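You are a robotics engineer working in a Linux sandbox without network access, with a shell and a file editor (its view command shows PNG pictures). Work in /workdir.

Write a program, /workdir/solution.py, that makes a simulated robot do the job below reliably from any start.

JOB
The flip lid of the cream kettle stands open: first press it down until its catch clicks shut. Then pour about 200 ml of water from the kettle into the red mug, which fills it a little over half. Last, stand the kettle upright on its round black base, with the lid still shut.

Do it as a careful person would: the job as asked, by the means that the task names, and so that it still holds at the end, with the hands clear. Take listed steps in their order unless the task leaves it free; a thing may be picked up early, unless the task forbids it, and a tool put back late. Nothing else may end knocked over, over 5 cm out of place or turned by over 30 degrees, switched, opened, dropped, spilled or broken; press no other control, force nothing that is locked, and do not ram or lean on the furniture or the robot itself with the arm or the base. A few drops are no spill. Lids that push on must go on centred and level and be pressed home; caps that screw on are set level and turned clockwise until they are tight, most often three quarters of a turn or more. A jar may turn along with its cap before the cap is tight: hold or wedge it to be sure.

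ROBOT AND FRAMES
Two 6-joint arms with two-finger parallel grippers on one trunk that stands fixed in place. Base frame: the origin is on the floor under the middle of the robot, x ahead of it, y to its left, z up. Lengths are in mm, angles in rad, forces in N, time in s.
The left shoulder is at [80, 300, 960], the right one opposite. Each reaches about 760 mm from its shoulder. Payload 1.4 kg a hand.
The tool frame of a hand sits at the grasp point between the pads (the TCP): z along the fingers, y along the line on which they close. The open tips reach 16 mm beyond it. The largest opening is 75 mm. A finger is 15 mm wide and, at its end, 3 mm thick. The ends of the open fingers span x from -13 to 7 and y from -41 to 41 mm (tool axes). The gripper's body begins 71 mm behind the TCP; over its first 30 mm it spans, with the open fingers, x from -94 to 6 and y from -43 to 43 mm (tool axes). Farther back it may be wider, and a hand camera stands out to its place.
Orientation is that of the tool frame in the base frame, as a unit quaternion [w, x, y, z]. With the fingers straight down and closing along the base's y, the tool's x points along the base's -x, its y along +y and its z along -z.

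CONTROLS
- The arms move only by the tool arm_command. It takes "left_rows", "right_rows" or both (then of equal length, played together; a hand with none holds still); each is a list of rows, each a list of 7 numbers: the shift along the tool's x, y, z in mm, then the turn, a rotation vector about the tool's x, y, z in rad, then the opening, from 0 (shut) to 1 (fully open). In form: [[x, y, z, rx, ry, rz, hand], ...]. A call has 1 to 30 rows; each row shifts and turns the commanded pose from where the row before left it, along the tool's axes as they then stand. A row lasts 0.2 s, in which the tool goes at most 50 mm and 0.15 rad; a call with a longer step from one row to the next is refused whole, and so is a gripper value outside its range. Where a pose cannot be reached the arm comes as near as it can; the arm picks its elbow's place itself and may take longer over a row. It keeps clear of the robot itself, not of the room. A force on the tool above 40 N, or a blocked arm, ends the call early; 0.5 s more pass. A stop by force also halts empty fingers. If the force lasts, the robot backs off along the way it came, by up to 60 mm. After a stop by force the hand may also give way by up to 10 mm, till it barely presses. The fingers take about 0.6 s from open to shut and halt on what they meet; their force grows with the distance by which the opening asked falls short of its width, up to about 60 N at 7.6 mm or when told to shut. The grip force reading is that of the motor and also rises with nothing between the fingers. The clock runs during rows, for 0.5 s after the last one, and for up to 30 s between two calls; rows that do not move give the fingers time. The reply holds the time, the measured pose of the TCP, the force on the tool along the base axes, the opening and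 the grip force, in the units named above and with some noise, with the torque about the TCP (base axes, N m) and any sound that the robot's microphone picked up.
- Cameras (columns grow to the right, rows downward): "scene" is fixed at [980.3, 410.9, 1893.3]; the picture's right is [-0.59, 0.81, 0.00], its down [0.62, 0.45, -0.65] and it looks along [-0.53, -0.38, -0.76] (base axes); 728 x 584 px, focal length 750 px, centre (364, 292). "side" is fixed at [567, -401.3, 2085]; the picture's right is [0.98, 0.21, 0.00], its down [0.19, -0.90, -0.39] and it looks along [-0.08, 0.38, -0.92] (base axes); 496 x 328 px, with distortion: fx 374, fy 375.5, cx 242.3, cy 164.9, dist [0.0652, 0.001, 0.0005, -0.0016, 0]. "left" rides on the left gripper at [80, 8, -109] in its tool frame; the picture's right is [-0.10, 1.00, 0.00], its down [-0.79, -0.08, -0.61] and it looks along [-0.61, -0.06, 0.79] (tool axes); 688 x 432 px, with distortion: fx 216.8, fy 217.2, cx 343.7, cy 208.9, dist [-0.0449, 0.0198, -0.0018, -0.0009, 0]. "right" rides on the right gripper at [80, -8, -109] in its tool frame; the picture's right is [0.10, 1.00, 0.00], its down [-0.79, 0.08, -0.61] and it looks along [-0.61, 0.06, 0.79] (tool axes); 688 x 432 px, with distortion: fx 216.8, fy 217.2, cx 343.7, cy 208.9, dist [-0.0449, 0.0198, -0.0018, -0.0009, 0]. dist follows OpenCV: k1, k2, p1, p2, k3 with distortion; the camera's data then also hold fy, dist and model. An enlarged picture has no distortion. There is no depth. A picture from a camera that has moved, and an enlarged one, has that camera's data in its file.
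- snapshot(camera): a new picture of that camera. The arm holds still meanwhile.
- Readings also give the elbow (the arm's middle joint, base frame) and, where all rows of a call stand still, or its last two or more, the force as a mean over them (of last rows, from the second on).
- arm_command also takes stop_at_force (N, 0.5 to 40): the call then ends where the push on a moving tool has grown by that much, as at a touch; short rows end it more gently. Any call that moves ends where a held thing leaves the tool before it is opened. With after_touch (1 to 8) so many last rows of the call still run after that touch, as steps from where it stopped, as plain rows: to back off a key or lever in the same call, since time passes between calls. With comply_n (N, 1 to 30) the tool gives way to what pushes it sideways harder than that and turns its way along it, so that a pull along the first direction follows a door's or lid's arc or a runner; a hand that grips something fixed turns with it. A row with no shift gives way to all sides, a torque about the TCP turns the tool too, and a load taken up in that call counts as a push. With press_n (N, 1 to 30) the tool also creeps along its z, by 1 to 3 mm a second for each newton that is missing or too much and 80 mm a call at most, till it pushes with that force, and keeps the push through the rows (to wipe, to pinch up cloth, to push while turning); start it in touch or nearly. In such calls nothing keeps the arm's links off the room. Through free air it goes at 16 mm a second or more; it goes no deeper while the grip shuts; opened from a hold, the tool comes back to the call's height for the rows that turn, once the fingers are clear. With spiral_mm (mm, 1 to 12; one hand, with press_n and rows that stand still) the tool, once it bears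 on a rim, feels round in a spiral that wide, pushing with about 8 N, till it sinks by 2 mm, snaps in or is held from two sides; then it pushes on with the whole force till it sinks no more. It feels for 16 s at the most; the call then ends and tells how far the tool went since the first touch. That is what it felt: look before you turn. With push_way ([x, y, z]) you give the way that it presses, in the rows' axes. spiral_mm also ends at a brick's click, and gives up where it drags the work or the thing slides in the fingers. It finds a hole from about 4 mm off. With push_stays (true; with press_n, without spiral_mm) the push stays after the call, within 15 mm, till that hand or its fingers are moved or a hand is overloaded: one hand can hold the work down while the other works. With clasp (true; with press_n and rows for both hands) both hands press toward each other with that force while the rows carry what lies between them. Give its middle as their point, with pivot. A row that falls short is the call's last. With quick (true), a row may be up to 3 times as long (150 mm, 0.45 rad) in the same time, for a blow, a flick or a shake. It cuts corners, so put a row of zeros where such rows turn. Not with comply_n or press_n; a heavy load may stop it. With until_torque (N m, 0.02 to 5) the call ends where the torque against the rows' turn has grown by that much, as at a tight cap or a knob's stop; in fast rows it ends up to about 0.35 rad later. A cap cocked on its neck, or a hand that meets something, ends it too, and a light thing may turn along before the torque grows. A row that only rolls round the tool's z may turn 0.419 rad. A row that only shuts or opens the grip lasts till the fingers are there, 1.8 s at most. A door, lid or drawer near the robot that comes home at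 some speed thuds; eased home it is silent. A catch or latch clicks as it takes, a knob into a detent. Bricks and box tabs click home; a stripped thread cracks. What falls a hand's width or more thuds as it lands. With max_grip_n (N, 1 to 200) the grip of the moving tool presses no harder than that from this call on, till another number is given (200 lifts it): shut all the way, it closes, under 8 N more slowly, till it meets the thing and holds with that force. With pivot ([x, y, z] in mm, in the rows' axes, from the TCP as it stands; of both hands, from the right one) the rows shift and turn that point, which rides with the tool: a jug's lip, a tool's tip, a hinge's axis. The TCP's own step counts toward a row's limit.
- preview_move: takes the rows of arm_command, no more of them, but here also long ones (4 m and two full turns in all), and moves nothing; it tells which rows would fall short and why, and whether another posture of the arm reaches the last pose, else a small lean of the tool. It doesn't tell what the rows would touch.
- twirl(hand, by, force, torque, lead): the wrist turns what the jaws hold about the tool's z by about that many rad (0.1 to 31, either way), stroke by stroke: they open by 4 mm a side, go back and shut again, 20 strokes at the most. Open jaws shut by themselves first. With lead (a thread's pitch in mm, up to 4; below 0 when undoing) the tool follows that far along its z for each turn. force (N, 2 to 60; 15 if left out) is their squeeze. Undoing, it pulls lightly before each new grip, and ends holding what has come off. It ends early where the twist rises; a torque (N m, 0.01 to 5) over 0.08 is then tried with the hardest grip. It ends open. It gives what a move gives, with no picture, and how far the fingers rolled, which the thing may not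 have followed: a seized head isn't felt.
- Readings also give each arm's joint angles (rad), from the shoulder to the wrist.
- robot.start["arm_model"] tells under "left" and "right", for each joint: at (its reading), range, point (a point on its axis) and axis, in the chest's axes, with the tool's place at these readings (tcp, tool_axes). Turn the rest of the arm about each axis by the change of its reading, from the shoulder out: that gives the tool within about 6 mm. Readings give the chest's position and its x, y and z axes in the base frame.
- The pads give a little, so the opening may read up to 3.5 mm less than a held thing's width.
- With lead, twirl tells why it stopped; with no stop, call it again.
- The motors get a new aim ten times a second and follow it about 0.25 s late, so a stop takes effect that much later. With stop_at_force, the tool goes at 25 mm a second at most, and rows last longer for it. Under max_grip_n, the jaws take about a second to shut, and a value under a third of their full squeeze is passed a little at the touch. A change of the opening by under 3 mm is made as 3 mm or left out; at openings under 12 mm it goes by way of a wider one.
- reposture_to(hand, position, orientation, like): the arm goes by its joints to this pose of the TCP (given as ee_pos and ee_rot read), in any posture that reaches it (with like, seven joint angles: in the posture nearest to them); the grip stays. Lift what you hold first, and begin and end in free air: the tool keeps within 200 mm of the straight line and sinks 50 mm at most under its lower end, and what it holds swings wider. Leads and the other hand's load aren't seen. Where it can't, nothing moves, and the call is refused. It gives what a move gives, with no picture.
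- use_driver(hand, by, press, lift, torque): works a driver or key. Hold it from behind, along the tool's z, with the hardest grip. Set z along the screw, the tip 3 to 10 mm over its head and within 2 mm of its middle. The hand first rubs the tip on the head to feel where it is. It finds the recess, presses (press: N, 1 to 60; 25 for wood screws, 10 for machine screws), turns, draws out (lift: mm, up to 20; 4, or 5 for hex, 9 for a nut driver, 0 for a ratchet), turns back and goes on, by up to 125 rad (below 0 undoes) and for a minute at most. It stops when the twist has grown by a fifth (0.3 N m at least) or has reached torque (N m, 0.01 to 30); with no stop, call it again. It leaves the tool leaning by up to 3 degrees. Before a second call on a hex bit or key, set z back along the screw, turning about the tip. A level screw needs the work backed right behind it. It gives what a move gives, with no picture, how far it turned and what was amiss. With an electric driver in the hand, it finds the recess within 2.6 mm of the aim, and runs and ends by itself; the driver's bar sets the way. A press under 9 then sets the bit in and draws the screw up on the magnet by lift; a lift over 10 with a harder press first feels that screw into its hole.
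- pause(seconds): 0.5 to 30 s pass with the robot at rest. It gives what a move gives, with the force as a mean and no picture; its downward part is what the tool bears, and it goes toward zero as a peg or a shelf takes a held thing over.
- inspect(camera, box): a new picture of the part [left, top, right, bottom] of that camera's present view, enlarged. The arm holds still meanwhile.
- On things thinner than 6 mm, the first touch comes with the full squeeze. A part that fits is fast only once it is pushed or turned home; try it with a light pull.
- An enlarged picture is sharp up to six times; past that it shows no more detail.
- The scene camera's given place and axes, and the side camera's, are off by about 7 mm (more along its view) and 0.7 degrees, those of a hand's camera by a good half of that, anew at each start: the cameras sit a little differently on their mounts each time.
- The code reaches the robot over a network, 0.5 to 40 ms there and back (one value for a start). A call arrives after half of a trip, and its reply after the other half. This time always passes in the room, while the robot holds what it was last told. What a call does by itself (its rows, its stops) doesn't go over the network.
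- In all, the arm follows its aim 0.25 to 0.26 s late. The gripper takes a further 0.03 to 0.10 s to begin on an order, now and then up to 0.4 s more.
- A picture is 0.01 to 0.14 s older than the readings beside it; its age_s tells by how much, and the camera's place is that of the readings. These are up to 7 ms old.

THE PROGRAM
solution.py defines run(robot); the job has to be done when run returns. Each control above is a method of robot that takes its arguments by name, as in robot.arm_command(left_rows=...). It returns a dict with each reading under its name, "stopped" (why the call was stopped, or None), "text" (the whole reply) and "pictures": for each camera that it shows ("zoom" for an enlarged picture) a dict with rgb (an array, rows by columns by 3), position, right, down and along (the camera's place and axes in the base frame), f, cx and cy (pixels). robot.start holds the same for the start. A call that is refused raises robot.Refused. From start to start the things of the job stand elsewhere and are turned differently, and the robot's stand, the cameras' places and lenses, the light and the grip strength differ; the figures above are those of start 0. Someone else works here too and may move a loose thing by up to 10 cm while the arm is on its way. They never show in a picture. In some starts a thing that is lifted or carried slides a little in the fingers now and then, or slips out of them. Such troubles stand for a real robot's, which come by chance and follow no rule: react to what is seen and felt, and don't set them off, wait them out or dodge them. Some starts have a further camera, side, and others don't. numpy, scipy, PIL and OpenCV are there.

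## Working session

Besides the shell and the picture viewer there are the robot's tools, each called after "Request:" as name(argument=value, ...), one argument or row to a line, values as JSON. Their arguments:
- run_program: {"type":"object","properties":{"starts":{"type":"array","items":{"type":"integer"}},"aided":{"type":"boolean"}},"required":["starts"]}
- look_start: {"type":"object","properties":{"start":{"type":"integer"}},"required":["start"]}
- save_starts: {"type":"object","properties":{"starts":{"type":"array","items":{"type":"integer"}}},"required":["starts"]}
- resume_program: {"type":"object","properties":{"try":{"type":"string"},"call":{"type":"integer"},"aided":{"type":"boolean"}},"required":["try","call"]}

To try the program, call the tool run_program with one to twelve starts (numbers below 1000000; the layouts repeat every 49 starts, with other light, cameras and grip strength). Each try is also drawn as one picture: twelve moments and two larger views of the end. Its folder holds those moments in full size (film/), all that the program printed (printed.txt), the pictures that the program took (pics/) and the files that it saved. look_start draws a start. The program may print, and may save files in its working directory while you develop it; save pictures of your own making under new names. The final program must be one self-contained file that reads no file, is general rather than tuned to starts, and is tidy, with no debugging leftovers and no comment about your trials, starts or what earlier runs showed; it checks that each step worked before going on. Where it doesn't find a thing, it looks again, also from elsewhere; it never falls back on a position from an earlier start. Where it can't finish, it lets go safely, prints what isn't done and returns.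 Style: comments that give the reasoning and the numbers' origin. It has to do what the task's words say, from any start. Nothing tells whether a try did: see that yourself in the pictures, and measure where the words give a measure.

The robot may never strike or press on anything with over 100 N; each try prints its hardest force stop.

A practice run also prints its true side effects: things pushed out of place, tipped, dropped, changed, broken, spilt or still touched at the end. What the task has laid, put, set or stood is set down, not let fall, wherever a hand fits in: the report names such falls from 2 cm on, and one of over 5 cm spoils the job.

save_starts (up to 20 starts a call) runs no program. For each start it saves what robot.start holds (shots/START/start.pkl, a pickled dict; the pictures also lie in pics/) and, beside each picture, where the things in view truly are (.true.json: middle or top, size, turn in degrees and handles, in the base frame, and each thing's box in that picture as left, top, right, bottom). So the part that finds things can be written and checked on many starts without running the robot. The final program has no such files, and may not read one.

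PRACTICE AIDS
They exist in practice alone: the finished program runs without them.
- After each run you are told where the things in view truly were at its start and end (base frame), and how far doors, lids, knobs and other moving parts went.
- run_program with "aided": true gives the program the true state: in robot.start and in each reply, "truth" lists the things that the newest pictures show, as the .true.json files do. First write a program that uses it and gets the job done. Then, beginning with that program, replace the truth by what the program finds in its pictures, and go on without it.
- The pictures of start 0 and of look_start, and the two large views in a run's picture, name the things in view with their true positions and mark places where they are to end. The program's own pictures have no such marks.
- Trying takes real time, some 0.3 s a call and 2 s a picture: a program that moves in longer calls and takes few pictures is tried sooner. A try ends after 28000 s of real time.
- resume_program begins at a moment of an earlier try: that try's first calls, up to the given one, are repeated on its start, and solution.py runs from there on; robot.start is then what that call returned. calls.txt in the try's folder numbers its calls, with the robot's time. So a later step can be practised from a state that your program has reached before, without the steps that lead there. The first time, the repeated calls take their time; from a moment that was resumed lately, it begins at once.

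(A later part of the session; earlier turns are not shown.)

```bash
cd /workdir && cat src/a_geom.py src/b_arm.py src/e_room.py
```

```text
import cv2
import numpy as np
from scipy.spatial.transform import Rotation

DEG = np.pi / 180
BENCH = 930.0  # height of the bench top


# ---------------------------------------------------------------- poses (4 x 4, mm)

def turn(vector):
    return Rotation.from_rotvec(vector).as_matrix()


def turn_of(matrix):
    return Rotation.from_matrix(matrix).as_rotvec()


def rx(a):
    c, s = np.cos(a), np.sin(a)
    return np.array([[1, 0, 0], [0, c, -s], [0, s, c]])


def ry(a):
    c, s = np.cos(a), np.sin(a)
    return np.array([[c, 0, s], [0, 1, 0], [-s, 0, c]])


def rz(a):
    c, s = np.cos(a), np.sin(a)
    return np.array([[c, -s, 0], [s, c, 0], [0, 0, 1]])


def pose(rotation=np.eye(3), at=(0, 0, 0)):
    result = np.eye(4)
    result[:3, :3], result[:3, 3] = rotation, at
    return result


def shift(x, y, z):
    return pose(at=(x, y, z))


def inverse(p):
    return pose(p[:3, :3].T, -p[:3, :3].T @ p[:3, 3])


def apply(p, points):
    return np.asarray(points, float) @ p[:3, :3].T + p[:3, 3]


def norm(v):
    return np.linalg.norm(v, axis=-1)


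def unit(v):
    return v / np.maximum(norm(v), 1e-9)[..., None]


def wrap(angle):
    return (angle + np.pi) % (2 * np.pi) - np.pi


def yaw_of(p):
    """Heading of a pose, taken from its y axis so that it also holds for a tipped kettle."""
    return np.arctan2(-p[0, 1], p[1, 1])


def standing(x, y, yaw=0.0, z=BENCH):
    return pose(rz(yaw), (x, y, z))


def blend(a, b, t):
    rotation = a[:3, :3] @ turn(t * turn_of(a[:3, :3].T @ b[:3, :3]))
    return pose(rotation, a[:3, 3] + t * (b[:3, 3] - a[:3, 3]))


# ---------------------------------------------------------------- the arms
# Link lengths and ranges are those of the robot's arm_model. The joints are, in order:
# swing, shoulder, elbow, wrist pitch, wrist yaw, roll.

HUB = {"left": np.array([60.0, 300, 960]), "right": np.array([60.0, -300, 960])}
OTHER = {"left": "right", "right": "left"}
LOW = np.array([-2.0, -1.536, 0.3, -1.536, -1.536, -2.059])  # the elbow is straight at 0.24
HIGH = np.array([2.0, 2.059, 3.054, 1.536, 1.536, 2.059])
STIFFNESS = np.array([80.0, 80, 80, 10, 10, 10])  # N m per rad: a load bends each joint by this
UP = np.array([0.0, 0, 1])


def chain(hand, q):
    """Tool poses, joint points and joint axes for any array of joint vectors."""
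    q = np.moveaxis(np.asarray(q, float), -1, 0)[..., None]
    out = np.cos(q[0]) * [1, 0, 0] + np.sin(q[0]) * [0, 1, 0]
    side = np.cos(q[0]) * [0, 1, 0] - np.sin(q[0]) * [1, 0, 0]

    def pitched(angle):
        return out * np.cos(angle) - UP * np.sin(angle), out * np.sin(angle) + UP * np.cos(angle)

    shoulder = HUB[hand] + 20 * out
    elbow = shoulder + 264 * pitched(q[1])[1]
    ahead, above = pitched(q[1] + q[2] - np.pi / 2)
    wrist = elbow + 245 * ahead + 60 * above
    ahead, above = pitched(q[1] + q[2] + q[3] - np.pi / 2)
    cross = wrist + 73.9 * ahead
    z = ahead * np.cos(q[4]) + side * np.sin(q[4])
    level = side * np.cos(q[4]) - ahead * np.sin(q[4])
    y = level * np.cos(q[5]) + above * np.sin(q[5])
    x = level * np.sin(q[5]) - above * np.cos(q[5])
    tool = np.zeros(x.shape[:-1] + (4, 4))
    tool[..., :3, :] = np.stack([x, y, z, cross + 43.7 * x + 166.5 * z], -1)
    tool[..., 3, 3] = 1
    points = np.stack([HUB[hand] + 0 * out, shoulder, elbow, wrist, cross, cross], -2)
    return tool, points, np.stack([UP + 0 * out, side, side, side, above, z], -2)


def tool_at(hand, q):
    return chain(hand, q)[0]


def joints_for(hand, tool):
    """Joint vectors for any array of tool poses, with NaN where the arm is too short."""
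    x, y, z, tcp = np.moveaxis(np.asarray(tool)[..., :3, :], -1, 0)
    cross = tcp - 43.7 * x - 166.5 * z - HUB[hand]
    swing = np.arctan2(cross[..., 1], cross[..., 0])
    out = unit(cross * [1, 1, 0])
    pitch = np.arctan2(-z[..., 2], (z * out).sum(-1))
    yaw = np.arcsin(np.clip((z * np.cross(UP, out)).sum(-1), -1, 1))
    above = out * np.sin(pitch)[..., None] + UP * np.cos(pitch)[..., None]
    roll = np.arctan2((y * above).sum(-1), -(x * above).sum(-1))
    far = norm(cross[..., :2]) - 20 - 73.9 * np.cos(pitch)
    high = cross[..., 2] + 73.9 * np.sin(pitch)
    upper, fore = 264, np.hypot(245, 60)
    cosine = (far ** 2 + high ** 2 - upper ** 2 - fore ** 2) / (2 * upper * fore)
    bend = np.arccos(np.where(np.abs(cosine) <= 1, cosine, np.nan))
    shoulder = np.arctan2(far, high) - np.arctan2(fore * np.sin(bend), upper + fore * cosine)
    elbow = bend + np.arctan2(60, 245)
    return np.stack([swing, shoulder, elbow, pitch - shoulder - elbow + np.pi / 2, yaw, roll], -1)


def slack(q):
    """How far (rad) the tightest joint is from its limit; negative where out of reach."""
    return np.nan_to_num(np.minimum(q - LOW, HIGH - q).min(-1), nan=-9)


def sag(hand, q, point, weight):
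    """The angles by which a weight (N) that hangs at a point bends the joints."""
    _, points, axes = chain(hand, q)
    levers = (np.asarray(point)[..., None, :] - points) / 1000
    return (axes * np.cross(levers, -weight * UP)).sum(-1) / STIFFNESS


def aim(heading, pitch, roll=0.0):
    """Tool axes with the fingers along a heading, pitched down; unrolled, the camera is below."""
    return rz(heading) @ ry(pitch) @ rx(roll) @ np.array([[0, 0, 1.0], [0, 1, 0], [-1, 0, 0]])


def camera_mount(hand):
    """The hand camera's right, down and view axes and its place, in the tool frame."""
    s = 1 if hand == "left" else -1
    along = unit(np.array([-0.61, -0.061 * s, 0.79]))
    right = unit(np.array([-0.1 * s, 1, 0]))
    return pose(np.column_stack([right, np.cross(along, right), along]), (80, 8 * s, -109))


# Balls (x, y, z, radius; tool frame) that cover one shut finger, and the rest of the hand.
FINGER = np.array([[0, 2, 8, 10], [-10, 5, -14, 17], [-12, 10, -45, 22], [-45, 10, -45, 20],
                   [-76, 12, -62, 20]], float)
PALM = np.array([[-20, 22, -86, 28], [-20, -22, -86, 28], [-68, 22, -86, 28], [-68, -22, -86, 28],
                 [-44, 0, -125, 33], [-44, 0, -166, 42], [15, 0, -114, 14], [48, 0, -114, 14],
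                 [87, 0, -110, 18]], float)
FINGERS, CAMERA = slice(0, 2 * len(FINGER)), 2 * len(FINGER) + len(PALM) - 1


def arm_balls(hand, q, opening):
    """Centres and radii of the balls round the fingers, the hand and the links."""
    tool, points, _ = chain(hand, q)
    finger = FINGER + [0, 37.5 * opening, 0, 0]
    own = np.vstack([finger, finger * [1, -1, 1, 1], PALM])
    centres = own[:, :3] @ np.swapaxes(tool[..., :3, :3], -1, -2) + tool[..., None, :3, 3]
    shoulder, elbow, wrist = (points[..., [i], :] for i in (1, 2, 3))
    t = np.linspace(0, 1, 6)[:, None]
    links = [wrist + t * (elbow - wrist), elbow + t[1:] * (shoulder - elbow)]
    return np.concatenate([centres] + links, -2), np.r_[own[:, 3], np.full(11, 48.0)]


# ---------------------------------------------------------------- clearances

def can_gap(points, radius, height):
    """Signed distance from an upright can that stands on the origin."""
    out = np.hypot(points[..., 0], points[..., 1]) - radius
    up = np.abs(points[..., 2] - height / 2) - height / 2
    return np.hypot(np.maximum(out, 0), np.maximum(up, 0)) + np.minimum(np.maximum(out, up), 0)


def balls_gap(points, balls):
    return (norm(points[..., None, :] - balls[:, :3]) - balls[:, 3]).min(-1)


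# Handle, knob, spout and switch of the kettle, and its open lid, as balls in the kettle's frame.
KETTLE_BALLS = np.array([[92, 0, 42, 14], [116, 0, 54, 14], [128, 0, 78, 14], [129, 0, 102, 14],
                         [130, 0, 126, 14], [128, 0, 150, 14], [115, 0, 171, 14], [88, 0, 181, 16],
                         [-15, 0, 220, 13], [-66, 0, 188, 14], [56, -98, 22, 18]], float)
LID_BALLS = np.array([[57, 0, 228, 30], [53, 34, 255, 27], [53, -34, 255, 27], [50, 22, 283, 22],
                      [50, -22, 283, 22], [72, 0, 277, 15]], float)


def kettle_gap(points, lid_open=False):
    body = can_gap(points, np.interp(points[..., 2], (40, 196), (79, 61)), 206)
    balls = np.vstack([KETTLE_BALLS, LID_BALLS]) if lid_open else KETTLE_BALLS
    return np.minimum(body, balls_gap(points, balls))


def mug_gap(points):
    return np.minimum(can_gap(points, 40, 95), balls_gap(points, np.array([[52, 0, 55, 28.0]])))
```

```bash
cd /workdir && cat dev/shapes0.py dev/vis0.py dev/cal.py; cat dev/p3.json
```

```text
# parametric shapes, for calibration only
SCENERY, BLACK, STEEL, CREAM, RED, WHITE = range(6)
def skin(rings, paints):
    rings = np.asarray(rings, float)
    a, b = rings[:-1], rings[1:]
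    quads = np.stack([a, np.roll(a, -1, 1), np.roll(b, -1, 1), b], 2)
    return quads.reshape(-1, 4, 3), np.repeat(np.broadcast_to(paints, len(a)), rings.shape[1])
def rings_of(profile, sides=48):
    a = np.arange(sides) * 2 * np.pi / sides
    return np.array([np.c_[r * np.cos(a), r * np.sin(a), np.full(sides, z)] for r, z in profile])
def tube(path, across, wide, paint):
    path = np.asarray(path, float)
    for _ in range(2):
        path = np.vstack([path[:1], np.stack([.75 * path[:-1] + .25 * path[1:], .25 * path[:-1] + .75 * path[1:]], 1).reshape(-1, 2), path[-1:]])
    along = unit(np.gradient(path, axis=0))
    a = np.arange(12) * np.pi / 6
    return skin([np.c_[x + across * dz * np.cos(a), wide * np.sin(a), z - across * dx * np.cos(a)] for (x, z), (dx, dz) in zip(path, along)], paint)
def join(*m): return np.concatenate([q for q, _ in m]), np.concatenate([p for _, p in m])
P0=dict(rf0=76,r0=77,rf=76,zf=14,r1=78,z1=26,r2=73.5,r3=67.5,r4=61.5,r5=60.5,r6=60,zt=196,zb=193,sp=18,spw=20,spz=165,spd=0,
 bx=131,br=10,bw=12,hz0=48,hz0b=54,hz1=180,hz1b=180,hc=72,hx0=118,hx1=120,bx0=128,
 l0=38,l1=143,la=-101,lw=10,lx=-1,hc2=155,
 lr=58,lz0=197,lz1=203,ld=208,lc=-40,lu=192,lur=54,kr=12,kz0=220,kz1=230,ks=6,kx=-10,
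 hl=15,hr=4,sa=-58,s0=98,s1=122,sw=12,sz=22,st=3,
 mr=39,mr0=37,mri=35.5,mh=95,mf=7,mx=71,mz0=25,mz1=80,mt=5,mw=6,
 Br=89.5,Bh=23,Bh0=20,Bri=80,Bf=19)
def kettle_mesh(p,lid=0):
    g=type('o',(),p)
    prof=[(0,0),(g.rf0,0),(g.rf,g.zf-.5),(g.r0,g.zf),(g.r1,g.z1)]
    zs=[g.l0,60,80,100,115,130,g.l1,165,175,185,g.zb]
    prof+=[(np.interp(z,[g.z1,75,125,175,g.zb],[g.r1,g.r2,g.r3,g.r4,g.r5]),z) for z in zs]
    n=len(prof)
    prof+=[(g.r6,g.zt-1),(g.r6-3,g.zt),(58,170),(62,130),(67,90),(72,50),(0,50)]
    a=np.interp(np.arange(72),[0,36,50,54,72],[0,180,360+g.la-g.lw,360+g.la+g.lw,360])
    R=np.array([np.c_[r*np.cos(a*DEG),r*np.sin(a*DEG),np.full(72,z)] for r,z in prof])
    bump=np.exp(-((a-180)/g.spw)**2)
    for r,(rad,z) in zip(R,prof):
        w=np.clip((z-g.spz)/(g.zt-g.spz),0,1)**1.5
        if rad: r[:,:2]*=(1+g.sp*w*bump/rad)[:,None];r[:,2]+=g.spd*w*bump
    q,c=skin(R,[BLACK]*2+[CREAM]*(n-3)+[STEEL]*7)
    m=q.mean(1);ang=np.arctan2(m[:,1],m[:,0])/DEG
    c[(c==CREAM)&(abs(ang-g.la)<g.lw)&(m[:,2]>g.l0)&(m[:,2]<g.l1)]=BLACK
    h=tube([(74,g.hz0),(g.hx0,g.hz0b),(g.bx0,g.hc),(g.bx,g.hc2),(g.hx1,g.hz1b),(60,g.hz1)],g.br,g.bw,BLACK)
    L=rings_of([(0,g.lu),(g.lur,g.lu),(g.lur,g.lz0),(g.lr,g.lz0),(g.lr,g.lz1),(40,g.lz1+(g.ld-g.lz1)*.55),(20,g.ld-.6),(0,g.ld)]);L[...,0]=np.maximum(L[...,0]+g.lx,g.lc)
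    k=rings_of([(g.ks,g.ld),(g.ks,g.kz0),(g.kr-2,g.kz0),(g.kr,g.kz0+3),(g.kr,g.kz1-3),(g.kr-3,g.kz1),(0,g.kz1)],16)+[g.kx,0,0]
    H=shift(61.5,0,199)@pose(ry(lid))@shift(-61.5,0,-199)
    s=np.array([[(x,w*sy,g.sz+g.st*sz) for sy,sz in((1,1),(-1,1),(-1,-1),(1,-1))] for x,w in((77,5),(g.s0,5),(g.s0,g.sw),(g.s1,g.sw),(g.s1,0))])@rz(g.sa*DEG).T
    return join((q,c),h,skin(apply(H,L),BLACK),skin(apply(H,k),BLACK),skin(s,BLACK),skin(rings_of([(0,-g.hl),(g.hr,-g.hl),(g.hr,g.hl),(0,g.hl)],12)@rx(90*DEG).T+[61.5,0,199],BLACK))
def mug_mesh(p):
    g=type('o',(),p)
    b=skin(rings_of([(0,0),(g.mr0-3,0),(g.mr0,4),(g.mr,16),(g.mr,40),(g.mr,65),(g.mr,g.mh-2),(g.mr-1.5,g.mh),(g.mri,g.mh-1),(g.mri,65),(g.mri,35),(g.mri,g.mf),(0,g.mf)]),[RED]*7+[WHITE]*5)
    h=tube([(39,g.mz0),(g.mx-14,g.mz0+4),(g.mx,g.mz0+22),(g.mx,g.mz1-12),(g.mx-14,g.mz1+2),(39,g.mz1)],g.mt,g.mw,RED)
    return join(b,h)
def base_mesh(p):
    g=type('o',(),p)
    return skin(rings_of([(g.Br,0),(g.Br,g.Bh0),(g.Br-3,g.Bh),(g.Bri,g.Bh),(g.Bri-2,g.Bf),(40,g.Bf),(0,g.Bf)]),BLACK)
LEVEL = np.array([2, 0, 1, 3, 0, 0])
class View:
    def __init__(s, pic):
        s.eye = np.array(pic['position'], float)
        u, _, vt = np.linalg.svd(np.array([pic['right'], pic['down'], pic['along']], float))
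        s.axes = u @ vt
        s.f = np.array([pic['f'], pic.get('fy', pic['f'])]); s.c = np.array([pic['cx'], pic['cy']])
        s.dist = pic.get('dist')
        s.rgb = pic['rgb']; x = cv2.GaussianBlur(s.rgb.astype(np.float32), (0, 0), 0.8) + 20
        s.maps = np.dstack([np.log(x.mean(2)), 0.8*np.log(x[..., 0] / x[..., 1])])
    def project(s, P):
        d = (P - s.eye) @ s.axes.T
        xy = d[..., :2] / np.maximum(d[..., 2:], 1)
        if s.dist is not None:
            k1, k2, p1, p2, _ = s.dist; x, y = xy[..., 0], xy[..., 1]; r = x*x + y*y
            xy = xy * (1 + k1*r + k2*r*r)[..., None] + np.stack([2*p1*x*y + p2*(r + 2*x*x), p1*(r + 2*y*y) + 2*p2*x*y], -1)
        return xy * s.f + s.c
    def sample(s, P, img=None):
        uv = (s.project(P) - 0.5).astype(np.float32)
        return cv2.remap(s.maps if img is None else img, uv[..., 0], uv[..., 1], cv2.INTER_LINEAR, borderValue=(np.nan,)*3)
def outline(mesh, eye, spacing=4.0, mm=0.4):
    quads, paints = mesh
    mids = quads.mean(1)
    facing = (np.cross(quads[:, 2] - quads[:, 0], quads[:, 3] - quads[:, 1]) * (eye - mids)).sum(1) > 0
    centre = (mids.min(0) + mids.max(0)) / 2
    z = unit(centre - eye); x = unit(np.cross(z, [0.1, 0.2, 1])); axes = np.array([x, np.cross(z, x), z])
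    f = norm(centre - eye) / mm
    d = (quads - eye) @ axes.T
    uv = f * d[..., :2] / np.maximum(d[..., 2:], 20)
    corner = np.maximum(uv.min((0, 1)), -900) - 8
    w, h = (np.minimum(uv.max((0, 1)), 900) - corner + 8).astype(int)
    depth = d[..., 2].mean(1)
    ids = np.full((h, w), -1, np.int32); px = np.round((uv - corner) * 16).astype(np.int32)
    order = np.argsort(-norm(mids - eye))
    for i in order[facing[order]]: cv2.fillConvexPoly(ids, px[i], int(i), shift=4)
    paint = np.r_[paints, SCENERY].astype(np.uint8)[ids]
    out = []
    for p in set(paints):
        mask = (paint == p).astype(np.uint8)
        for c in cv2.findContours(mask, cv2.RETR_LIST, cv2.CHAIN_APPROX_NONE)[0]:
            c = c[:, 0]
            if len(c) < 30: continue
            t = unit((np.roll(c, -5, 0) - np.roll(c, 5, 0)).astype(float)); n = np.c_[-t[:, 1], t[:, 0]]
            k = int(spacing / mm); c, n = c[::k], n[::k]
            def at(o):
                u = np.clip(np.round(c + o * n).astype(int), 0, (w - 1, h - 1)); return ids[u[:, 1], u[:, 0]], paint[u[:, 1], u[:, 0]]
            (i, a), (j, b) = at(-2), at(4)
            keep = (a == p) & (b != p) & (at(-5)[1] == a) & (at(7)[1] == b) & ((b == SCENERY) | (b > p))
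            dj = np.where(j < 0, 1e9, depth[j]); face = np.where(depth[i] <= dj, i, j)
            ray = np.c_[(c + corner) / f, np.ones(len(c))]
            P = eye + (ray * depth[face][:, None]) @ axes
            out.append(np.c_[P, unit(np.cross(np.cross(ray, np.c_[n, np.zeros(len(n))]), ray)) @ axes, a, b, face][keep])
    out = np.vstack(out); a, b = out[:, 6].astype(int), out[:, 7].astype(int)
    red = (a == RED) * 1.0 - (b == RED)
    return out[:, :3], out[:, 3:6], np.c_[np.sign(LEVEL[a] - LEVEL[b]) * (red == 0), red], out[:, 8].astype(int)
def edges(view, P, N, C, reach, step):
    t = np.arange(-reach - 2*step, reach + 2.01*step, step)
    v = (view.sample(P[:, None] + t[:, None] * N[:, None]) * C[:, None]).sum(2)
    seen = ~np.isnan(v).any(1); v = np.nan_to_num(v)
    g = v[:, :-2] - v[:, 2:]; t = t[1:-1]
    peak = (g[:, 1:-1] >= g[:, :-2]) & (g[:, 1:-1] > g[:, 2:])
    sc = np.where(peak, np.tanh(g[:, 1:-1] / 0.25), 0) * np.exp(-0.5 * (t[1:-1] / (0.8*reach)) ** 2)
    k = sc.argmax(1) + 1; r = np.arange(len(k))
    a, b, c = g[r, k-1], g[r, k], g[r, k+1]
    off = t[k] + step * np.clip(0.5 * (a - c) / np.minimum(a - 2*b + c, -1e-6), -1, 1)
    return off, np.where(seen & (sc.max(1) > 0.1), np.tanh(b / 0.15), 0), seen
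def refine(view, mesh, T, sig, reaches=(16, 12, 8, 6, 4, 3, 2.5)):
    T0 = T; mid = mesh[0].mean((0, 1))
    for reach in reaches:
        p, n, C, face = outline(mesh, apply(inverse(T), view.eye))
        for _ in range(2):
            P, N, c = apply(T, p), n @ T[:3, :3].T, apply(T, mid)
            off, w, seen = edges(view, P, N, C, reach, max(reach / 10, 0.8*norm(c - view.eye) / view.f[0]))
            J = np.c_[N, np.cross(P - c, N)]
            e0 = np.r_[apply(T0, mid) - c, turn_of(T0[:3, :3] @ T[:3, :3].T)]; x = np.zeros(6)
            for _ in range(4):
                ww = w / (1 + ((off - J @ x) / (reach / 4)) ** 2) / (reach / 2) ** 2
                x = np.linalg.solve(J.T @ (J * ww[:, None]) + np.diag(1 / sig ** 2), J.T @ (ww * off) + e0 / sig ** 2)
            T = pose(turn(x[3:]), c + x[:3]) @ shift(*-c) @ T
    return T, dict(P=P, N=N, off=off - J @ x, w=w, seen=seen, J=J, face=face, n=n)
def draw(view, r, scale=1):
    im = cv2.resize(view.rgb[..., ::-1].copy(), None, fx=scale, fy=scale)
    for u, o, w in zip(view.project(r['P']) * scale, r['off'], r['w']):
        if np.abs(u).max() < 5000: cv2.circle(im, tuple(int(v) for v in u), 1, (0, 255, 0) if w > .3 and abs(o) < 1 else (255, 0, 255), -1)
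    return im
def contrast(view, P, N, C, d):
    a, b = view.sample(P - d * N), view.sample(P + d * N)
    return np.nan_to_num(np.tanh(((a - b) * C).sum(-1) / 0.4))
def coarse(view, mesh, T, span, step=3.):
    p, n, C, _ = outline(mesh, apply(inverse(T), view.eye), 8.)
    P, N = apply(T, p), n @ T[:3, :3].T
    z = unit(P.mean(0) - view.eye); x = unit(np.cross(z, [0.1, 0.2, 1])); y = np.cross(z, x)
    g = np.arange(-span, span + 1, step); S = (g[:, None, None] * x + g[None, :, None] * y).reshape(-1, 3)
    k = norm(P - view.eye) / norm(P.mean(0) - view.eye)
    sc = contrast(view, P + S[:, None] * k[:, None], N, C, step * 1.2).mean(1)
    s = S[sc.argmax()]
    return shift(*view.eye) @ pose(turn(np.cross(z, s) / norm(P.mean(0) - view.eye))) @ shift(*-view.eye) @ T
import json,glob,sys,time
for f in ('src/a_geom.py','dev/shapes0.py','dev/vis0.py'): exec(open('/workdir/'+f).read())
sys.path.insert(0,'/workdir');from mont import mont
np.set_printoptions(precision=2,suppress=True,linewidth=200)
def load(f):
    p=json.load(open(f[:-4]+'.json'));p['rgb']=cv2.imread(f)[...,::-1].copy();return p
def truths(th):
    th={t['name']:t for t in th};o={}
    for n,k,d in(('kettle','kettle',31.5),('mug','mug',19),('kettle base','base',0)):
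        if n in th:
            t=th[n];y=t['yaw']*DEG;o[k]=standing(t['centre'][0]-d*np.cos(y),t['centre'][1]-d*np.sin(y),y)
    return o
def calibrate(items,build,p,free,its=((6,),(5,),(4,),(3,),(3,),(2.5,),(2,),(2,)),sp=3.):
    """items: list of [view,T,sig,arg]"""
    p=dict(p);p0=dict(p)
    for reaches in its:
        n=len(free);H=np.eye(n)/sp**2;b=np.array([p0[k]-p[k] for k in free])/sp**2;res=[]
        cache={}
        for it in items:
            v,T,sig,arg=it[:4]
            if arg not in cache:
                m=build(p,*arg);cache[arg]=m,np.stack([(build({**p,k:p[k]+.05},*arg)[0].mean(1)-m[0].mean(1))/.05 for k in free],2)
            m,dm=cache[arg]
            it[1],r=refine(v,m,T,sig,reaches);res.append(r)
            Js=np.einsum('ni,nik->nk',r['n'],dm[r['face']]);w=r['w']/(1+(r['off']/(reaches[-1]/3))**2)
            J=r['J'];A=J.T@(J*w[:,None])+np.diag(1/sig**2);B=J.T@(Js*w[:,None])
            H+=Js.T@(Js*w[:,None])-B.T@np.linalg.solve(A,B);b+=Js.T@(w*r['off'])-B.T@np.linalg.solve(A,J.T@(w*r['off']))
        d=np.clip(np.linalg.solve(H,b),-3,3)
        for k,x in zip(free,d):p[k]=round(float(p[k]+x),2)
        print(np.round([((r['w']>.3)&(abs(r['off'])<.7)).sum()/r['seen'].sum() for r in res],2))
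    return p,res
{"rf0": 73.9, "r0": 78.4, "rf": 74.9, "zf": 17.79, "r1": 78, "z1": 28, "r2": 73.96, "r3": 67.9, "r4": 62.63, "r5": 58.89, "r6": 54.04, "zt": 196, "zb": 193.36, "sp": 18.03, "spw": 17.5, "spz": 157.7, "spd": 0.3, "bx": 122.8, "br": 10.58, "bw": 10.6, "hz0": 37.11, "hz0b": 50.66, "hz1": 179.0, "hz1b": 183.05, "hc": 88.11, "hx0": 124.06, "hx1": 113.23, "bx0": 125.84, "l0": 36.59, "l1": 146.05, "la": -102.49, "lw": 9.8, "lx": -1.04, "hc2": 150.85, "lr": 57.47, "lz0": 198.27, "lz1": 201.05, "ld": 201.35, "lc": -42.53, "lu": 193.3, "lur": 52.86, "kr": 11.67, "kz0": 218.39, "kz1": 225.96, "ks": 5.06, "kx": -14.08, "hl": 13.34, "hr": 2.18, "sa": -60.17, "s0": 105.92, "s1": 124.91, "sw": 12.32, "sz": 23.37, "st": 2.14, "mr": 39, "mr0": 37, "mri": 35.5, "mh": 95, "mf": 7, "mx": 71, "mz0": 25, "mz1": 80, "mt": 5, "mw": 6, "Br": 89.5, "Bh": 23, "Bh0": 20, "Bri": 80, "Bf": 19}
```

```bash
cd /workdir && cat dev/lib0.py dev/truthlib.py dev/layouts.py mont.py; cat dev/e9.py dev/e10.py dev/e11.py; cat t.py | head -60
```

```text
import numpy as np, json, time, pickle
from scipy.spatial.transform import Rotation as Rot
np.set_printoptions(precision=2,suppress=True,linewidth=200)
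D=np.pi/180
def rv(v): return Rot.from_rotvec(v).as_matrix()
def Rx(a): return rv([a,0,0])
def Ry(a): return rv([0,a,0])
def Rz(a): return rv([0,0,a])
def pose(R=np.eye(3),p=(0,0,0)):
    T=np.eye(4);T[:3,:3]=R;T[:3,3]=p;return T
def inv(T): return pose(T[:3,:3].T,-T[:3,:3].T@T[:3,3])
def logr(R): return Rot.from_matrix(R).as_rotvec()
def app(T,P): return np.asarray(P)@T[:3,:3].T+T[:3,3]
FWD=np.array([[0,0,1.],[0,1,0],[-1,0,0]])
def aim(az,pitch,roll=0): return Rz(az)@Ry(pitch)@Rx(roll)@FWD
HUB={'left':np.array([60.,300,960]),'right':np.array([60.,-300,960])}
LO=np.array([-2.5,-1.536,0.3,-1.536,-1.536,-2.059]);HI=np.array([2.5,2.059,3.054,1.536,1.536,2.059])
def fk(h,q,pts=False):
    R=Rz(q[0]);s=HUB[h]+R@[20,0,0]
    e=s+R@Ry(q[1])@[0,0,264]
    R3=R@Ry(q[1]+q[2]-np.pi/2);w=e+R3@[245,0,60]
    R4=R3@Ry(q[3]);W=w+R4@[73.9,0,0]
    Rt=R4@Rz(q[4])@Rx(q[5])@FWD
    T=pose(Rt,W+Rt@[43.7,0,166.5])
    return (T,[s,e,w,W]) if pts else T
def ik(h,T):
    R=T[:3,:3];W=T[:3,3]-R@[43.7,0,166.5]-HUB[h]
    a=np.arctan2(W[1],W[0]);Ra=Rz(-a);W=Ra@W;z=Ra@R[:,2]
    p=np.arctan2(-z[2],z[0]);q5=np.arcsin(np.clip(z[1],-1,1))
    M=(Ry(p)@Rz(q5)).T@Ra@R@FWD.T;q6=np.arctan2(M[2,1],M[1,1])
    x,y=W[0]-20-73.9*np.cos(p),W[2]+73.9*np.sin(p)
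    L1,L2=264,np.hypot(245,60);d=np.hypot(x,y)
    c=(d*d-L1*L1-L2*L2)/(2*L1*L2)
    if abs(c)>1: return None
    b=np.arccos(c);q2=np.arctan2(x,y)-np.arctan2(L2*np.sin(b),L1+L2*np.cos(b));q3=b+np.arctan2(60,245)
    return np.array([a,q2,q3,p-(q2+q3-np.pi/2),q5,q6])
def margin(q): return -9 if q is None else min((q-LO).min(),(HI-q).min())
def readpose(o,h):
    w,x,y,z=o[h+'_ee_rot'];return pose(Rot.from_quat([x,y,z,w]).as_matrix(),o[h+'_ee_pos'])
def readq(o,h):
    j=o[h+'_joint angles'];s=1 if h=='left' else -1
    return np.array([-s*j[0],j[1],j[3],j[4],-s*(np.pi/2-j[5]),-s*j[6]])
def diff(A,B):
    return np.r_[B[:3,3]-A[:3,3],logr(B[:3,:3]@A[:3,:3].T)/D]
def line(A,B,mm=30,rad=0.1):
    r=logr(A[:3,:3].T@B[:3,:3]);n=max(1,int(np.ceil(max(np.linalg.norm(B[:3,3]-A[:3,3])/mm,np.linalg.norm(r)/rad))))
    return [pose(A[:3,:3]@rv(r*k/n),A[:3,3]+(B[:3,3]-A[:3,3])*k/n) for k in range(1,n+1)]
def truth(o):
    return {t['name']:t for t in o['truth']}
def kettle_true(o):
    th=truth(o);k=th['kettle'];l=th.get('kettle lid')
    A=[[31.5,0,98],[125.5,0,113]];B=[k['centre'],k['handles'][0]]
    if l:
        A+=[[61.5,0,199],[31.5,0,98]];B+=[l['pivot'],k['centre']]
    A=np.array(A,float);B=np.array(B,float);a=A-A.mean(0);b=B-B.mean(0)
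    if l: a=np.vstack([a,[0,100,0]]);b=np.vstack([b,100*np.array(l['axis'])])
    else: a=np.vstack([a,[0,0,100]]);b=np.vstack([b,[0,0,100]])
    R=Rot.align_vectors(b,a)[0].as_matrix()
    return pose(R,B.mean(0)-R@A.mean(0))
def kdesc(K):
    R=K[:3,:3];yaw=np.arctan2(-R[0,1],R[1,1]);M=Rz(-yaw)@R
    return 'K %s yaw %.1f pour %.1f side %.1f'%(K[:3,3].round(0),yaw/D,np.arctan2(-M[0,2],M[0,0])/D,np.arcsin(R[2,1])/D)
class Bot:
    def __init__(s,robot):
        s.r=robot;s.o=robot.start;s.cmd={h:readpose(s.o,h) for h in HUB};s.grip={h:1.0 for h in HUB}
        for h in HUB:
            if s.o[h+'_grip_width']<45: s.grip[h]=0.0
    def T(s,h): return readpose(s.o,h)
    def path(s,h,Ts,grip=None,**kw):
        if grip is not None: s.grip[h]=grip
        for i in range(0,len(Ts),30):
            rows=[]
            for T in Ts[i:i+30]:
                d=inv(s.cmd[h])@T;rows.append([float(v) for v in np.r_[d[:3,3],logr(d[:3,:3]),s.grip[h]]]);s.cmd[h]=T
            s.o=s.r.arm_command(**{h+'_rows':rows},**kw)
            ex=[l for l in s.o['text'].split('\n') if not any(l.startswith(p) for p in('clock','left_','right_','chest','left joints','right joints'))]
            if ex or s.o['stopped']: print('  !!',s.o['stopped'],ex)
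            if s.o['stopped']: s.cmd[h]=s.T(h);break
        return s.o
    def lin(s,h,T,mm=30,rad=0.1,**kw): return s.path(h,line(s.cmd[h],T,mm,rad),**kw)
    def joint(s,h,T,**kw):
        q0=ik(h,s.cmd[h]);q1=ik(h,T)
        if margin(q1)<0: print('  !! unreachable',q1)
        n=1
        while True:
            Ts=[fk(h,q0+(q1-q0)*k/n) for k in range(n+1)]
            if all(len(line(a,b,40,0.13))==1 for a,b in zip(Ts,Ts[1:])):break
            n+=1
        return s.path(h,Ts[1:],**kw)
    def show(s,h,tag=''):
        o=s.o;print(tag,'t',o['clock'],'err',diff(s.cmd[h],s.T(h)).round(1),'F',o[h+'_ft_force'],'M',o[h+'_moment'],'w',o[h+'_grip_width'],o[h+'_grasp_force'])
    def zoom(s,cam,P,r):
        p=s.r.snapshot(camera=cam)['pictures'][cam] if cam in HUB or cam not in s.r.start['pictures'] else s.r.start['pictures'][cam]
        d=np.array(P)-p['position'];z=d@p['along'];u,v,k=p['cx']+p['f']*(d@p['right'])/z,p['cy']+p['f']*(d@p['down'])/z,p['f']/z
        H,W=p['rgb'].shape[:2]
        return s.r.inspect(camera=cam,box=[int(np.clip(u-r*k,0,W-9)),int(np.clip(v-r*k,0,H-9)),int(np.clip(u+r*k,9,W)),int(np.clip(v+r*k,9,H))])
def axes(h,q):
    T,(s,e,w,W)=fk(h,q,True);R=Rz(q[0]);y=R[:,1]
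    R4=R@Ry(q[1]+q[2]+q[3]-np.pi/2)
    return T,np.array([HUB[h],s,e,w,W,W]),np.array([[0,0,1],y,y,y,R4[:,2],T[:3,2]])
def tau(h,q,P,F,M=(0,0,0)):
    T,p,a=axes(h,q)
    return np.einsum('ij,ij->i',a,np.cross((P-p)/1000,F)+np.array(M))
KP=np.array([80,80,80,10,10,10.])
LOG=[]
class JBot(Bot):
    def __init__(s,robot):
        Bot.__init__(s,robot);s.qc={h:ik(h,s.cmd[h]) for h in HUB}
    def qpath(s,h,qs,mm=40,rad=0.13,**kw):
        Ts=[];q0=ik(h,s.cmd[h])
        for q1 in qs:
            n=1
            while True:
                L=[fk(h,q0+(q1-q0)*k/n) for k in range(n+1)]
                if all(len(line(a,b,mm,rad))==1 for a,b in zip(L,L[1:])):break
                n+=1
            Ts+=L[1:];q0=q1
        return s.path(h,Ts,**kw)
    def log(s,h,tag):
        o=s.o;q=ik(h,s.T(h));qc=ik(h,s.cmd[h]);t=tau(h,q,s.T(h)[:3,3],o[h+'_ft_force'],o[h+'_moment'])
        K=kettle_true(o)
        LOG.append(dict(tag=tag,q=q,qc=qc,t=t,K=K,T=s.T(h),o={k:v for k,v in o.items() if k!='pictures'}))
        pickle.dump(LOG,open('log.pkl','wb'))
        print(tag,'dq',((q-qc)/D).round(1),'tau',t.round(2),'w',o[h+'_grip_width'],kdesc(K))
        return K
def loaded(h,K,G,w,com=(8,0,70)):
    q=ik(h,K@G)
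    return None if q is None else q-tau(h,q,app(K,com),[0,0,-w])/KP
def grasp(side,p=8*D,depth=45,z=100): return pose(aim(side*90*D,p),[130,0,z])@pose(p=[0,0,depth])
def pourK(lip,yaw,th): return pose(Rz(yaw)@Ry(-th),lip)@pose(p=[78,0,-196])
def flick(b,h,K,side):
    def tip(phi,r=78,lat=28):
        p=np.array([61.5-r*np.cos(phi),-side*lat,199+r*np.sin(phi)])
        return K@pose(aim(side*90*D,(20-20*phi/2)*D),p)@pose(p=[3,0,-16])
    T=tip(120*D)
    b.joint(h,pose(p=[0,0,40])@T@pose(p=[0,0,-60]),grip=0)
    b.lin(h,T)
    b.path(h,[tip(a*D) for a in range(110,5,-10)])
    b.lin(h,pose(p=[0,0,30])@b.cmd[h]@pose(p=[0,0,-90]))
CAM={'left':pose(np.array([[-0.0995,0.995,0],[-0.7867,-0.0787,-0.6123],[-0.6092,-0.0609,0.7906]]).T,[80,8,-109]),
     'right':pose(np.array([[0.0995,0.995,0],[-0.7867,0.0787,-0.6123],[-0.6092,0.0609,0.7906]]).T,[80,-8,-109])}
def viewpose(h,target,campos):
    best=None
    for az in np.arange(-110,30,5)*D:
      for p in np.arange(-10,50,5)*D:
        for roll in np.arange(-120,121,10)*D:
            R=aim(az,p,roll);T=pose(R,campos-R@CAM[h][:3,3]);q=ik(h,T)
            if margin(q)<0.08: continue
            c=app(inv(T@CAM[h]),target)
            if c[2]<1: continue
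            u,v=c[0]/c[2],c[1]/c[2]
            if abs(u)>1.25 or abs(v)>0.7 or (v>-0.35 and abs(u)<0.95): continue
            sc=np.linalg.norm(T[:3,3]-target)
            if best is None or sc>best[0]: best=(sc,T,az/D,p/D,roll/D,u,v)
    return best
np.set_printoptions(precision=2,suppress=True,linewidth=200)
def true_things(o):
    th={t['name']:t for t in (o['truth'] if isinstance(o,dict) else o)};out={}
    k=th.get('kettle');l=th.get('kettle lid')
    if k:
        A=[[31.5,0,98],[125.5,0,113]];B=[k['centre'],k['handles'][0]]
        if l: A+=[[61.5,0,199],[31.5,0,98]];B+=[l['pivot'],k['centre']]
        A=np.array(A,float);B=np.array(B,float);a=A-A.mean(0);b=B-B.mean(0)
        if l: a=np.vstack([a,[0,100,0]]);b=np.vstack([b,100*np.array(l['axis'])])
        else: a=np.vstack([a,[0,0,100]]);b=np.vstack([b,[0,0,100]])
        R=Rotation.align_vectors(b,a)[0].as_matrix();out['kettle']=pose(R,B.mean(0)-R@A.mean(0))
    for n,key,d in(('mug','mug',19),('kettle base','base',0)):
        if n in th:
            t=th[n];y=t['yaw']*DEG;out[key]=standing(t['centre'][0]-d*np.cos(y),t['centre'][1]-d*np.sin(y),y)
    return out
def kdesc(K):
    R=K[:3,:3];yaw=yaw_of(K);M=rz(-yaw)@R
    return '%s yaw %.1f tilt %.1f side %.1f'%(K[:3,3].round(0),yaw/DEG,np.arctan2(-M[0,2],M[0,0])/DEG,np.arcsin(R[2,1])/DEG)
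def pdiff(A,B): return np.r_[B[:3,3]-A[:3,3],turn_of(B[:3,:3]@A[:3,:3].T)/DEG].round(1)
class MiniBot:
    def __init__(s,robot):
        s.r=robot;s.o=robot.start;s.q={h:joints_for(h,s.read(h)) for h in HUB};s.g={h:1. for h in HUB}
    def read(s,h):
        w,x,y,z=s.o[h+'_ee_rot'];return pose(Rotation.from_quat([x,y,z,w]).as_matrix(),s.o[h+'_ee_pos'])
    def go(s,h,qs,g=None):
        if g is not None:s.g[h]=g
        rows=[]
        for q in qs:
            for n in range(1,200):
                T=tool_at(h,np.linspace(s.q[h],q,n+1));d=[inverse(a)@b for a,b in zip(T,T[1:])];R=[np.r_[x[:3,3],turn_of(x[:3,:3]),s.g[h]] for x in d]
                if max(norm(r[:3]) for r in R)<45 and max(norm(r[3:6]) for r in R)<.14:break
            rows+=[r.tolist() for r in R];s.q[h]=q
        for i in range(0,len(rows),30):
            s.o=s.r.arm_command(**{h+'_rows':rows[i:i+30]})
            if s.o['stopped'] or 'reach' in s.o['text']: print('!!',s.o['text'][-200:])
import json,glob,numpy as np
def layouts():
    L={}
    for s in range(39):
        th={}
        for f in sorted(glob.glob(f'/workdir/shots/{s}/pics/*.true.json')):
            for t in json.load(open(f))['things']: th.setdefault(t['name'],t)
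        o={}
        for n,k,d in(('kettle','kettle',31.5),('mug','mug',19),('kettle base','base',0)):
            t=th[n];y=np.radians(t['yaw']);o[k]=(t['centre'][0]-d*np.cos(y),t['centre'][1]-d*np.sin(y),y)
        L[s]=o
    return L
import sys,cv2,numpy as np
def mont(files,out,cols,scale=1.0,labels=None):
    ims=[cv2.imread(f) if isinstance(f,str) else f for f in files]
    h=max(i.shape[0] for i in ims);w=max(i.shape[1] for i in ims)
    rows=(len(ims)+cols-1)//cols
    M=np.zeros((rows*h,cols*w,3),np.uint8)
    for k,i in enumerate(ims):
        i=i.copy()
        if labels: cv2.putText(i,str(labels[k]),(5,25),0,0.8,(0,255,0),2)
        M[k//cols*h:k//cols*h+i.shape[0],k%cols*w:k%cols*w+i.shape[1]]=i
    if scale!=1: M=cv2.resize(M,None,fx=scale,fy=scale,interpolation=cv2.INTER_AREA)
    cv2.imwrite(out,M)
def run(robot):
    b=JBot(robot);h='right'
    L=pickle.load(open('/workdir/runs/013_start17/log.pkl','rb'))
    b.cmd[h]=fk(h,L[-1]['qc']);b.grip[h]=0
    K=kettle_true(b.o);G0=inv(K)@b.T(h)
    mug=np.array(truth(b.o)['mug']['centre'])-19*np.array([np.cos(144*D),np.sin(144*D),0]);mug[2]=1025
    v=viewpose('left',mug-[0,0,30],mug+[70,170,200]);print(v[2:],v[1][:3,3])
    off=np.zeros(6);yaw=-143*D
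    def des(th,dz): return pourK(mug+[8*np.cos(yaw),8*np.sin(yaw),dz],yaw,th*D)
    def cq(K,w=12): return loaded(h,K,G0,w,(0,0,78))
    def rep(tag):
        K=b.log(h,tag);print('    lip',(app(K,[-78,0,196])-mug).round(),diff(G0,inv(K)@b.T(h)).round(1),(ik(h,b.T(h))/D).round())
        return K
    qa=ik(h,pose(p=[0,0,100])@K@G0);qb=ik(h,des(58,110)@G0)
    Ks=[]
    for t in np.linspace(0,1,8):
        Kt=fk(h,qa+(qb-qa)*t)@inv(G0)
        low=app(Kt,[-78,0,0])[2]
        if 0<t<1: Kt=pose(p=[0,0,max(0,1075-low)])@Kt
        Ks.append(Kt);print(kdesc(Kt),margin(cq(Kt)))
    b.qpath(h,[cq(k) for k in Ks],mm=48,rad=0.148);K=rep('pre')
    if b.o['stopped'] or 'reach' in b.o['text']:return
    b.joint('left',pose(aim(0,20*D),[350,250,1250]));b.joint('left',v[1])
    robot.snapshot(camera='scene')
    fix=np.zeros(3)
    for th,dz in ((60,70),(63,50),(66,35),(68,28),(70,26),(71,24),(72,24),(73,24),(74,24),(75,24),(76,24),(77,24),(78,24),(79,24),(80,24),(81,24),(70,40)):
        Kd=des(th,dz)
        b.qpath(h,[cq(pose(p=fix)@Kd)],mm=10,rad=0.04);b.o=robot.pause(seconds=1);K=rep(f'th{th}')
        if 'heard' in b.o['text']:print(b.o['text'].split('\n')[-1])
        fix+=0.6*(app(Kd,[-78,0,196])-app(K,[-78,0,196]))
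        if b.o['stopped']:return
        if th>=68:
            b.zoom('left',mug-[0,0,20],70)
    b.zoom('scene',mug,100);b.zoom('side',mug,100)
    print([t for t in b.o['truth'] if t['name']=='mug'])
def run(robot):
    b=JBot(robot);h='right'
    K=kettle_true(b.o);print(kdesc(K));TR=[]
    def shot(cam,P,r):
        b.zoom(cam,P,r);TR.append(b.o['truth']);json.dump(TR,open('truths.json','w'))
    for s in HUB: b.joint(s,fk(s,np.array([0,-0.5,1.3,1.0,0,0])))
    def tip(phi,r=88,az=17*D):
        p=np.array([61.5-r*np.cos(phi),0,199+r*np.sin(phi)])
        return K@pose(aim(az,0*D,60*D),p)@pose(p=[-7,0,4])
    T=tip(84*D,120);print(margin(ik(h,T)),ik(h,T)/D)
    b.joint(h,T@pose(p=[0,0,-90]),grip=0);b.lin(h,T);b.show(h,'above')
    for a in range(80,10,-10):
        b.path(h,[tip((a+5)*D),tip(a*D)]);c='click' in b.o['text'];b.o=robot.pause(seconds=0.5);print(a,truth(b.o)['kettle lid']['now'],kdesc(kettle_true(b.o)),c,'click' in b.o['text'],diff(b.cmd[h],b.T(h)))
        if a in(80,60): shot('scene',app(K,[0,0,260]),100)
    b.lin(h,pose(p=[0,0,40])@b.cmd[h]@pose(p=[0,0,-40]))
    def knob(K,az): return pose(aim(az,7*D),app(K,[-15,0,222]))@pose(p=[2,0,4])
    K=kettle_true(b.o)
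    T=knob(K,60*D);print(ik(h,T)/D)
    b.joint(h,pose(p=[0,0,30])@T,grip=0.8);b.lin(h,T,mm=15);b.show(h,'at knob')
    shot('scene',app(K,[0,0,210]),80)
    b.path(h,[T],grip=0);b.show(h,'pinch');shot('scene',app(K,[0,0,210]),80)
    G=inv(K)@T
    for a in range(-20,-81,-20):
        b.path(h,[K@pose(Rz((a+d)*D))@G for d in (15,10,5,0)]);b.log(h,'spin %d'%a)
    b.path(h,[b.cmd[h]],grip=0.8);b.lin(h,pose(p=[0,0,30])@b.cmd[h]);K=b.log(h,'free')
    b.joint(h,fk(h,np.array([0,-0.5,1.3,1.0,0,0])))
    c=app(K,[0,0,110])
    shot('scene',c,150);shot('side',c,150)
    for s,az,d,z,roll in(('left',-40,330,1090,0),('left',-70,330,1100,0),('left',-10,330,1200,0),('right',50,330,1100,0),('right',10,330,1160,0),('right',75,300,1120,0)):
        R=aim((az+(50 if s=='left' else -50)*(1 if abs(az)>30 else -1))*D,10*D);cp=np.r_[c[:2]-d*np.array([np.cos(az*D),np.sin(az*D)]),z]
        T=pose(R,cp-R@CAM[s][:3,3]);print(s,az,margin(ik(s,T)),T[:3,3])
        if margin(ik(s,T))<0: continue
        b.joint(s,T,grip=0);shot(s,c,170)
import json,pickle
exec(open('/workdir/dev/truthlib.py').read())
def run(robot):
    tr=true_things(robot.start);K,M=tr['kettle'],tr['mug'];rng=np.random.default_rng(0)
    b=MiniBot(robot);LOG=[]
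    def gap(h,q):
        c,r=arm_balls(h,q,0.);oc,orr=arm_balls(OTHER[h],b.q[OTHER[h]],1.)
        g=np.minimum.reduce([kettle_gap(apply(inverse(K),c),True),mug_gap(apply(inverse(M),c)),np.where(c[...,0]>300,c[...,2]-960,999),balls_gap(c,np.c_[oc,orr])+np.where(np.arange(len(r))>24,999,0)])-r
        return g.min(-1)
    home=np.array([0,-0.5,1.3,1.0,0,0])
    for h in HUB: b.go(h,[home],0)
    for h in HUB:
        q=rng.uniform(np.maximum(LOW,[-1,-.6,.6,-1.3,-1.35,-1.9]),np.minimum(HIGH,[1,1.2,2.4,1.3,1.35,1.9]),(60000,6))
        cam=tool_at(h,q)@camera_mount(h)
        P=apply(K,[[78,0,0],[-78,0,0],[0,78,0],[0,-78,0],[140,0,100],[55,50,290],[55,-50,290],[-78,0,196]])
        d=(P-cam[:,None,:3,3])@cam[:,:3,:3];u,v=d[...,0]/np.maximum(d[...,2],1),d[...,1]/np.maximum(d[...,2],1)
        ok=((abs(u)<1.4)&(v>-.85)&(v<.9)&((v<.05)|(abs(u)>.3+v))).all(1)&(d[...,2].min(1)>80)&(norm(d).mean(1)<480)&(abs(np.sign(u).sum(1))+10*(v<.05).all(1)>7)
        q=q[ok];q=q[gap(h,q)>60];print(h,len(q));n=0
        for x in q:
            if gap(h,np.linspace(b.q[h],x,25)).min()<50: continue
            b.go(h,[x]);robot.snapshot(camera=h);LOG.append(dict(h=h,qc=x,q=joints_for(h,b.read(h)),K=K));n+=1
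            if n==9:break
        if gap(h,np.linspace(b.q[h],home,25)).min()>30: b.go(h,[home])
    pickle.dump(LOG,open('log.pkl','wb'))
exec(open('dev/cal.py').read())
import pickle
p=json.load(open('dev/p2.json'));items=[]
for s in (3,5,21,30,15,31):
  tr=truths(json.load(open(f'runs/005_start{s}/truth.json')))
  for n in (1,4):
    v=View(load(f'runs/005_start{s}/pics/00{n}_zoom.png'));sig=np.array([10,10,10,.01,.01,.02])
    T,r=refine(v,kettle_mesh(p,82*DEG),tr['kettle'],sig*2,(24,20,16,12,8,6,4,3))
    items.append([v,T,sig,(81.8*DEG,),tr['kettle']])
K=standing(598,-54,-72.6*DEG)
for f,K in [('019_start3/pics/%s_zoom'%n,K) for n in ('040','041','048','055','062')]+[('013_start17/pics/010_right',standing(461,-2,-78.4*DEG)),('013_start17/pics/013_right',standing(471,0,-70.1*DEG))]:
    v=View(load(f'runs/{f}.png'));sig=np.array([15,15,15,.05,.05,.05]);m=kettle_mesh(p,0)
    T,r=refine(v,m,coarse(v,m,K,30),sig,(12,10,8,6,4,3))
    items+=[[v,T,sig,(0,),K]]*2
for d in pickle.load(open('dev/views.pkl','rb'))[::2]: items.append([View(load(d['f'])),d['T'],np.array([15,15,15,.05,.05,.05]),(81.8*DEG,),d['K']])
free='rf0 r0 rf zf r2 r3 r4 r5 r6 zb sp spw spz spd bx bx0 br bw hz0 hz0b hz1 hz1b hc hc2 hx0 hx1 l0 l1 la lw lx lr lz0 lz1 ld lc lu lur kr kz0 kz1 ks kx sa s0 s1 sw sz st hl hr'.split()
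p,res=calibrate(items,kettle_mesh,p,free,its=((4,),(3,),(3,),(2.5,),(2.5,),(2,),(2,),(2,)))
print({k:p[k] for k in free});json.dump(p,open('dev/p3.json','w'))
# reliability by kind of edge
from collections import defaultdict
S=defaultdict(list)
for it,r in zip(items,res):
    m=kettle_mesh(p,*it[3]);c=m[0].mean(1)[r['face']];pt=m[1][r['face']]
    for ci,pi,w,o,sn in zip(c,pt,r['w'],r['off'],r['seen']):
        if sn: S[(int(pi),'handle' if ci[0]>80 and ci[2]<195 and abs(ci[1])<20 else 'foot' if ci[2]<22 else 'top' if ci[2]>185 else 'mid')].append((w>.3 and abs(o)<1,o if w>.3 else np.nan))
for k,v in sorted(S.items()): v=np.array(v);print(k,len(v),v[:,0].mean().round(2),np.nanmedian(v[:,1]).round(2))
```

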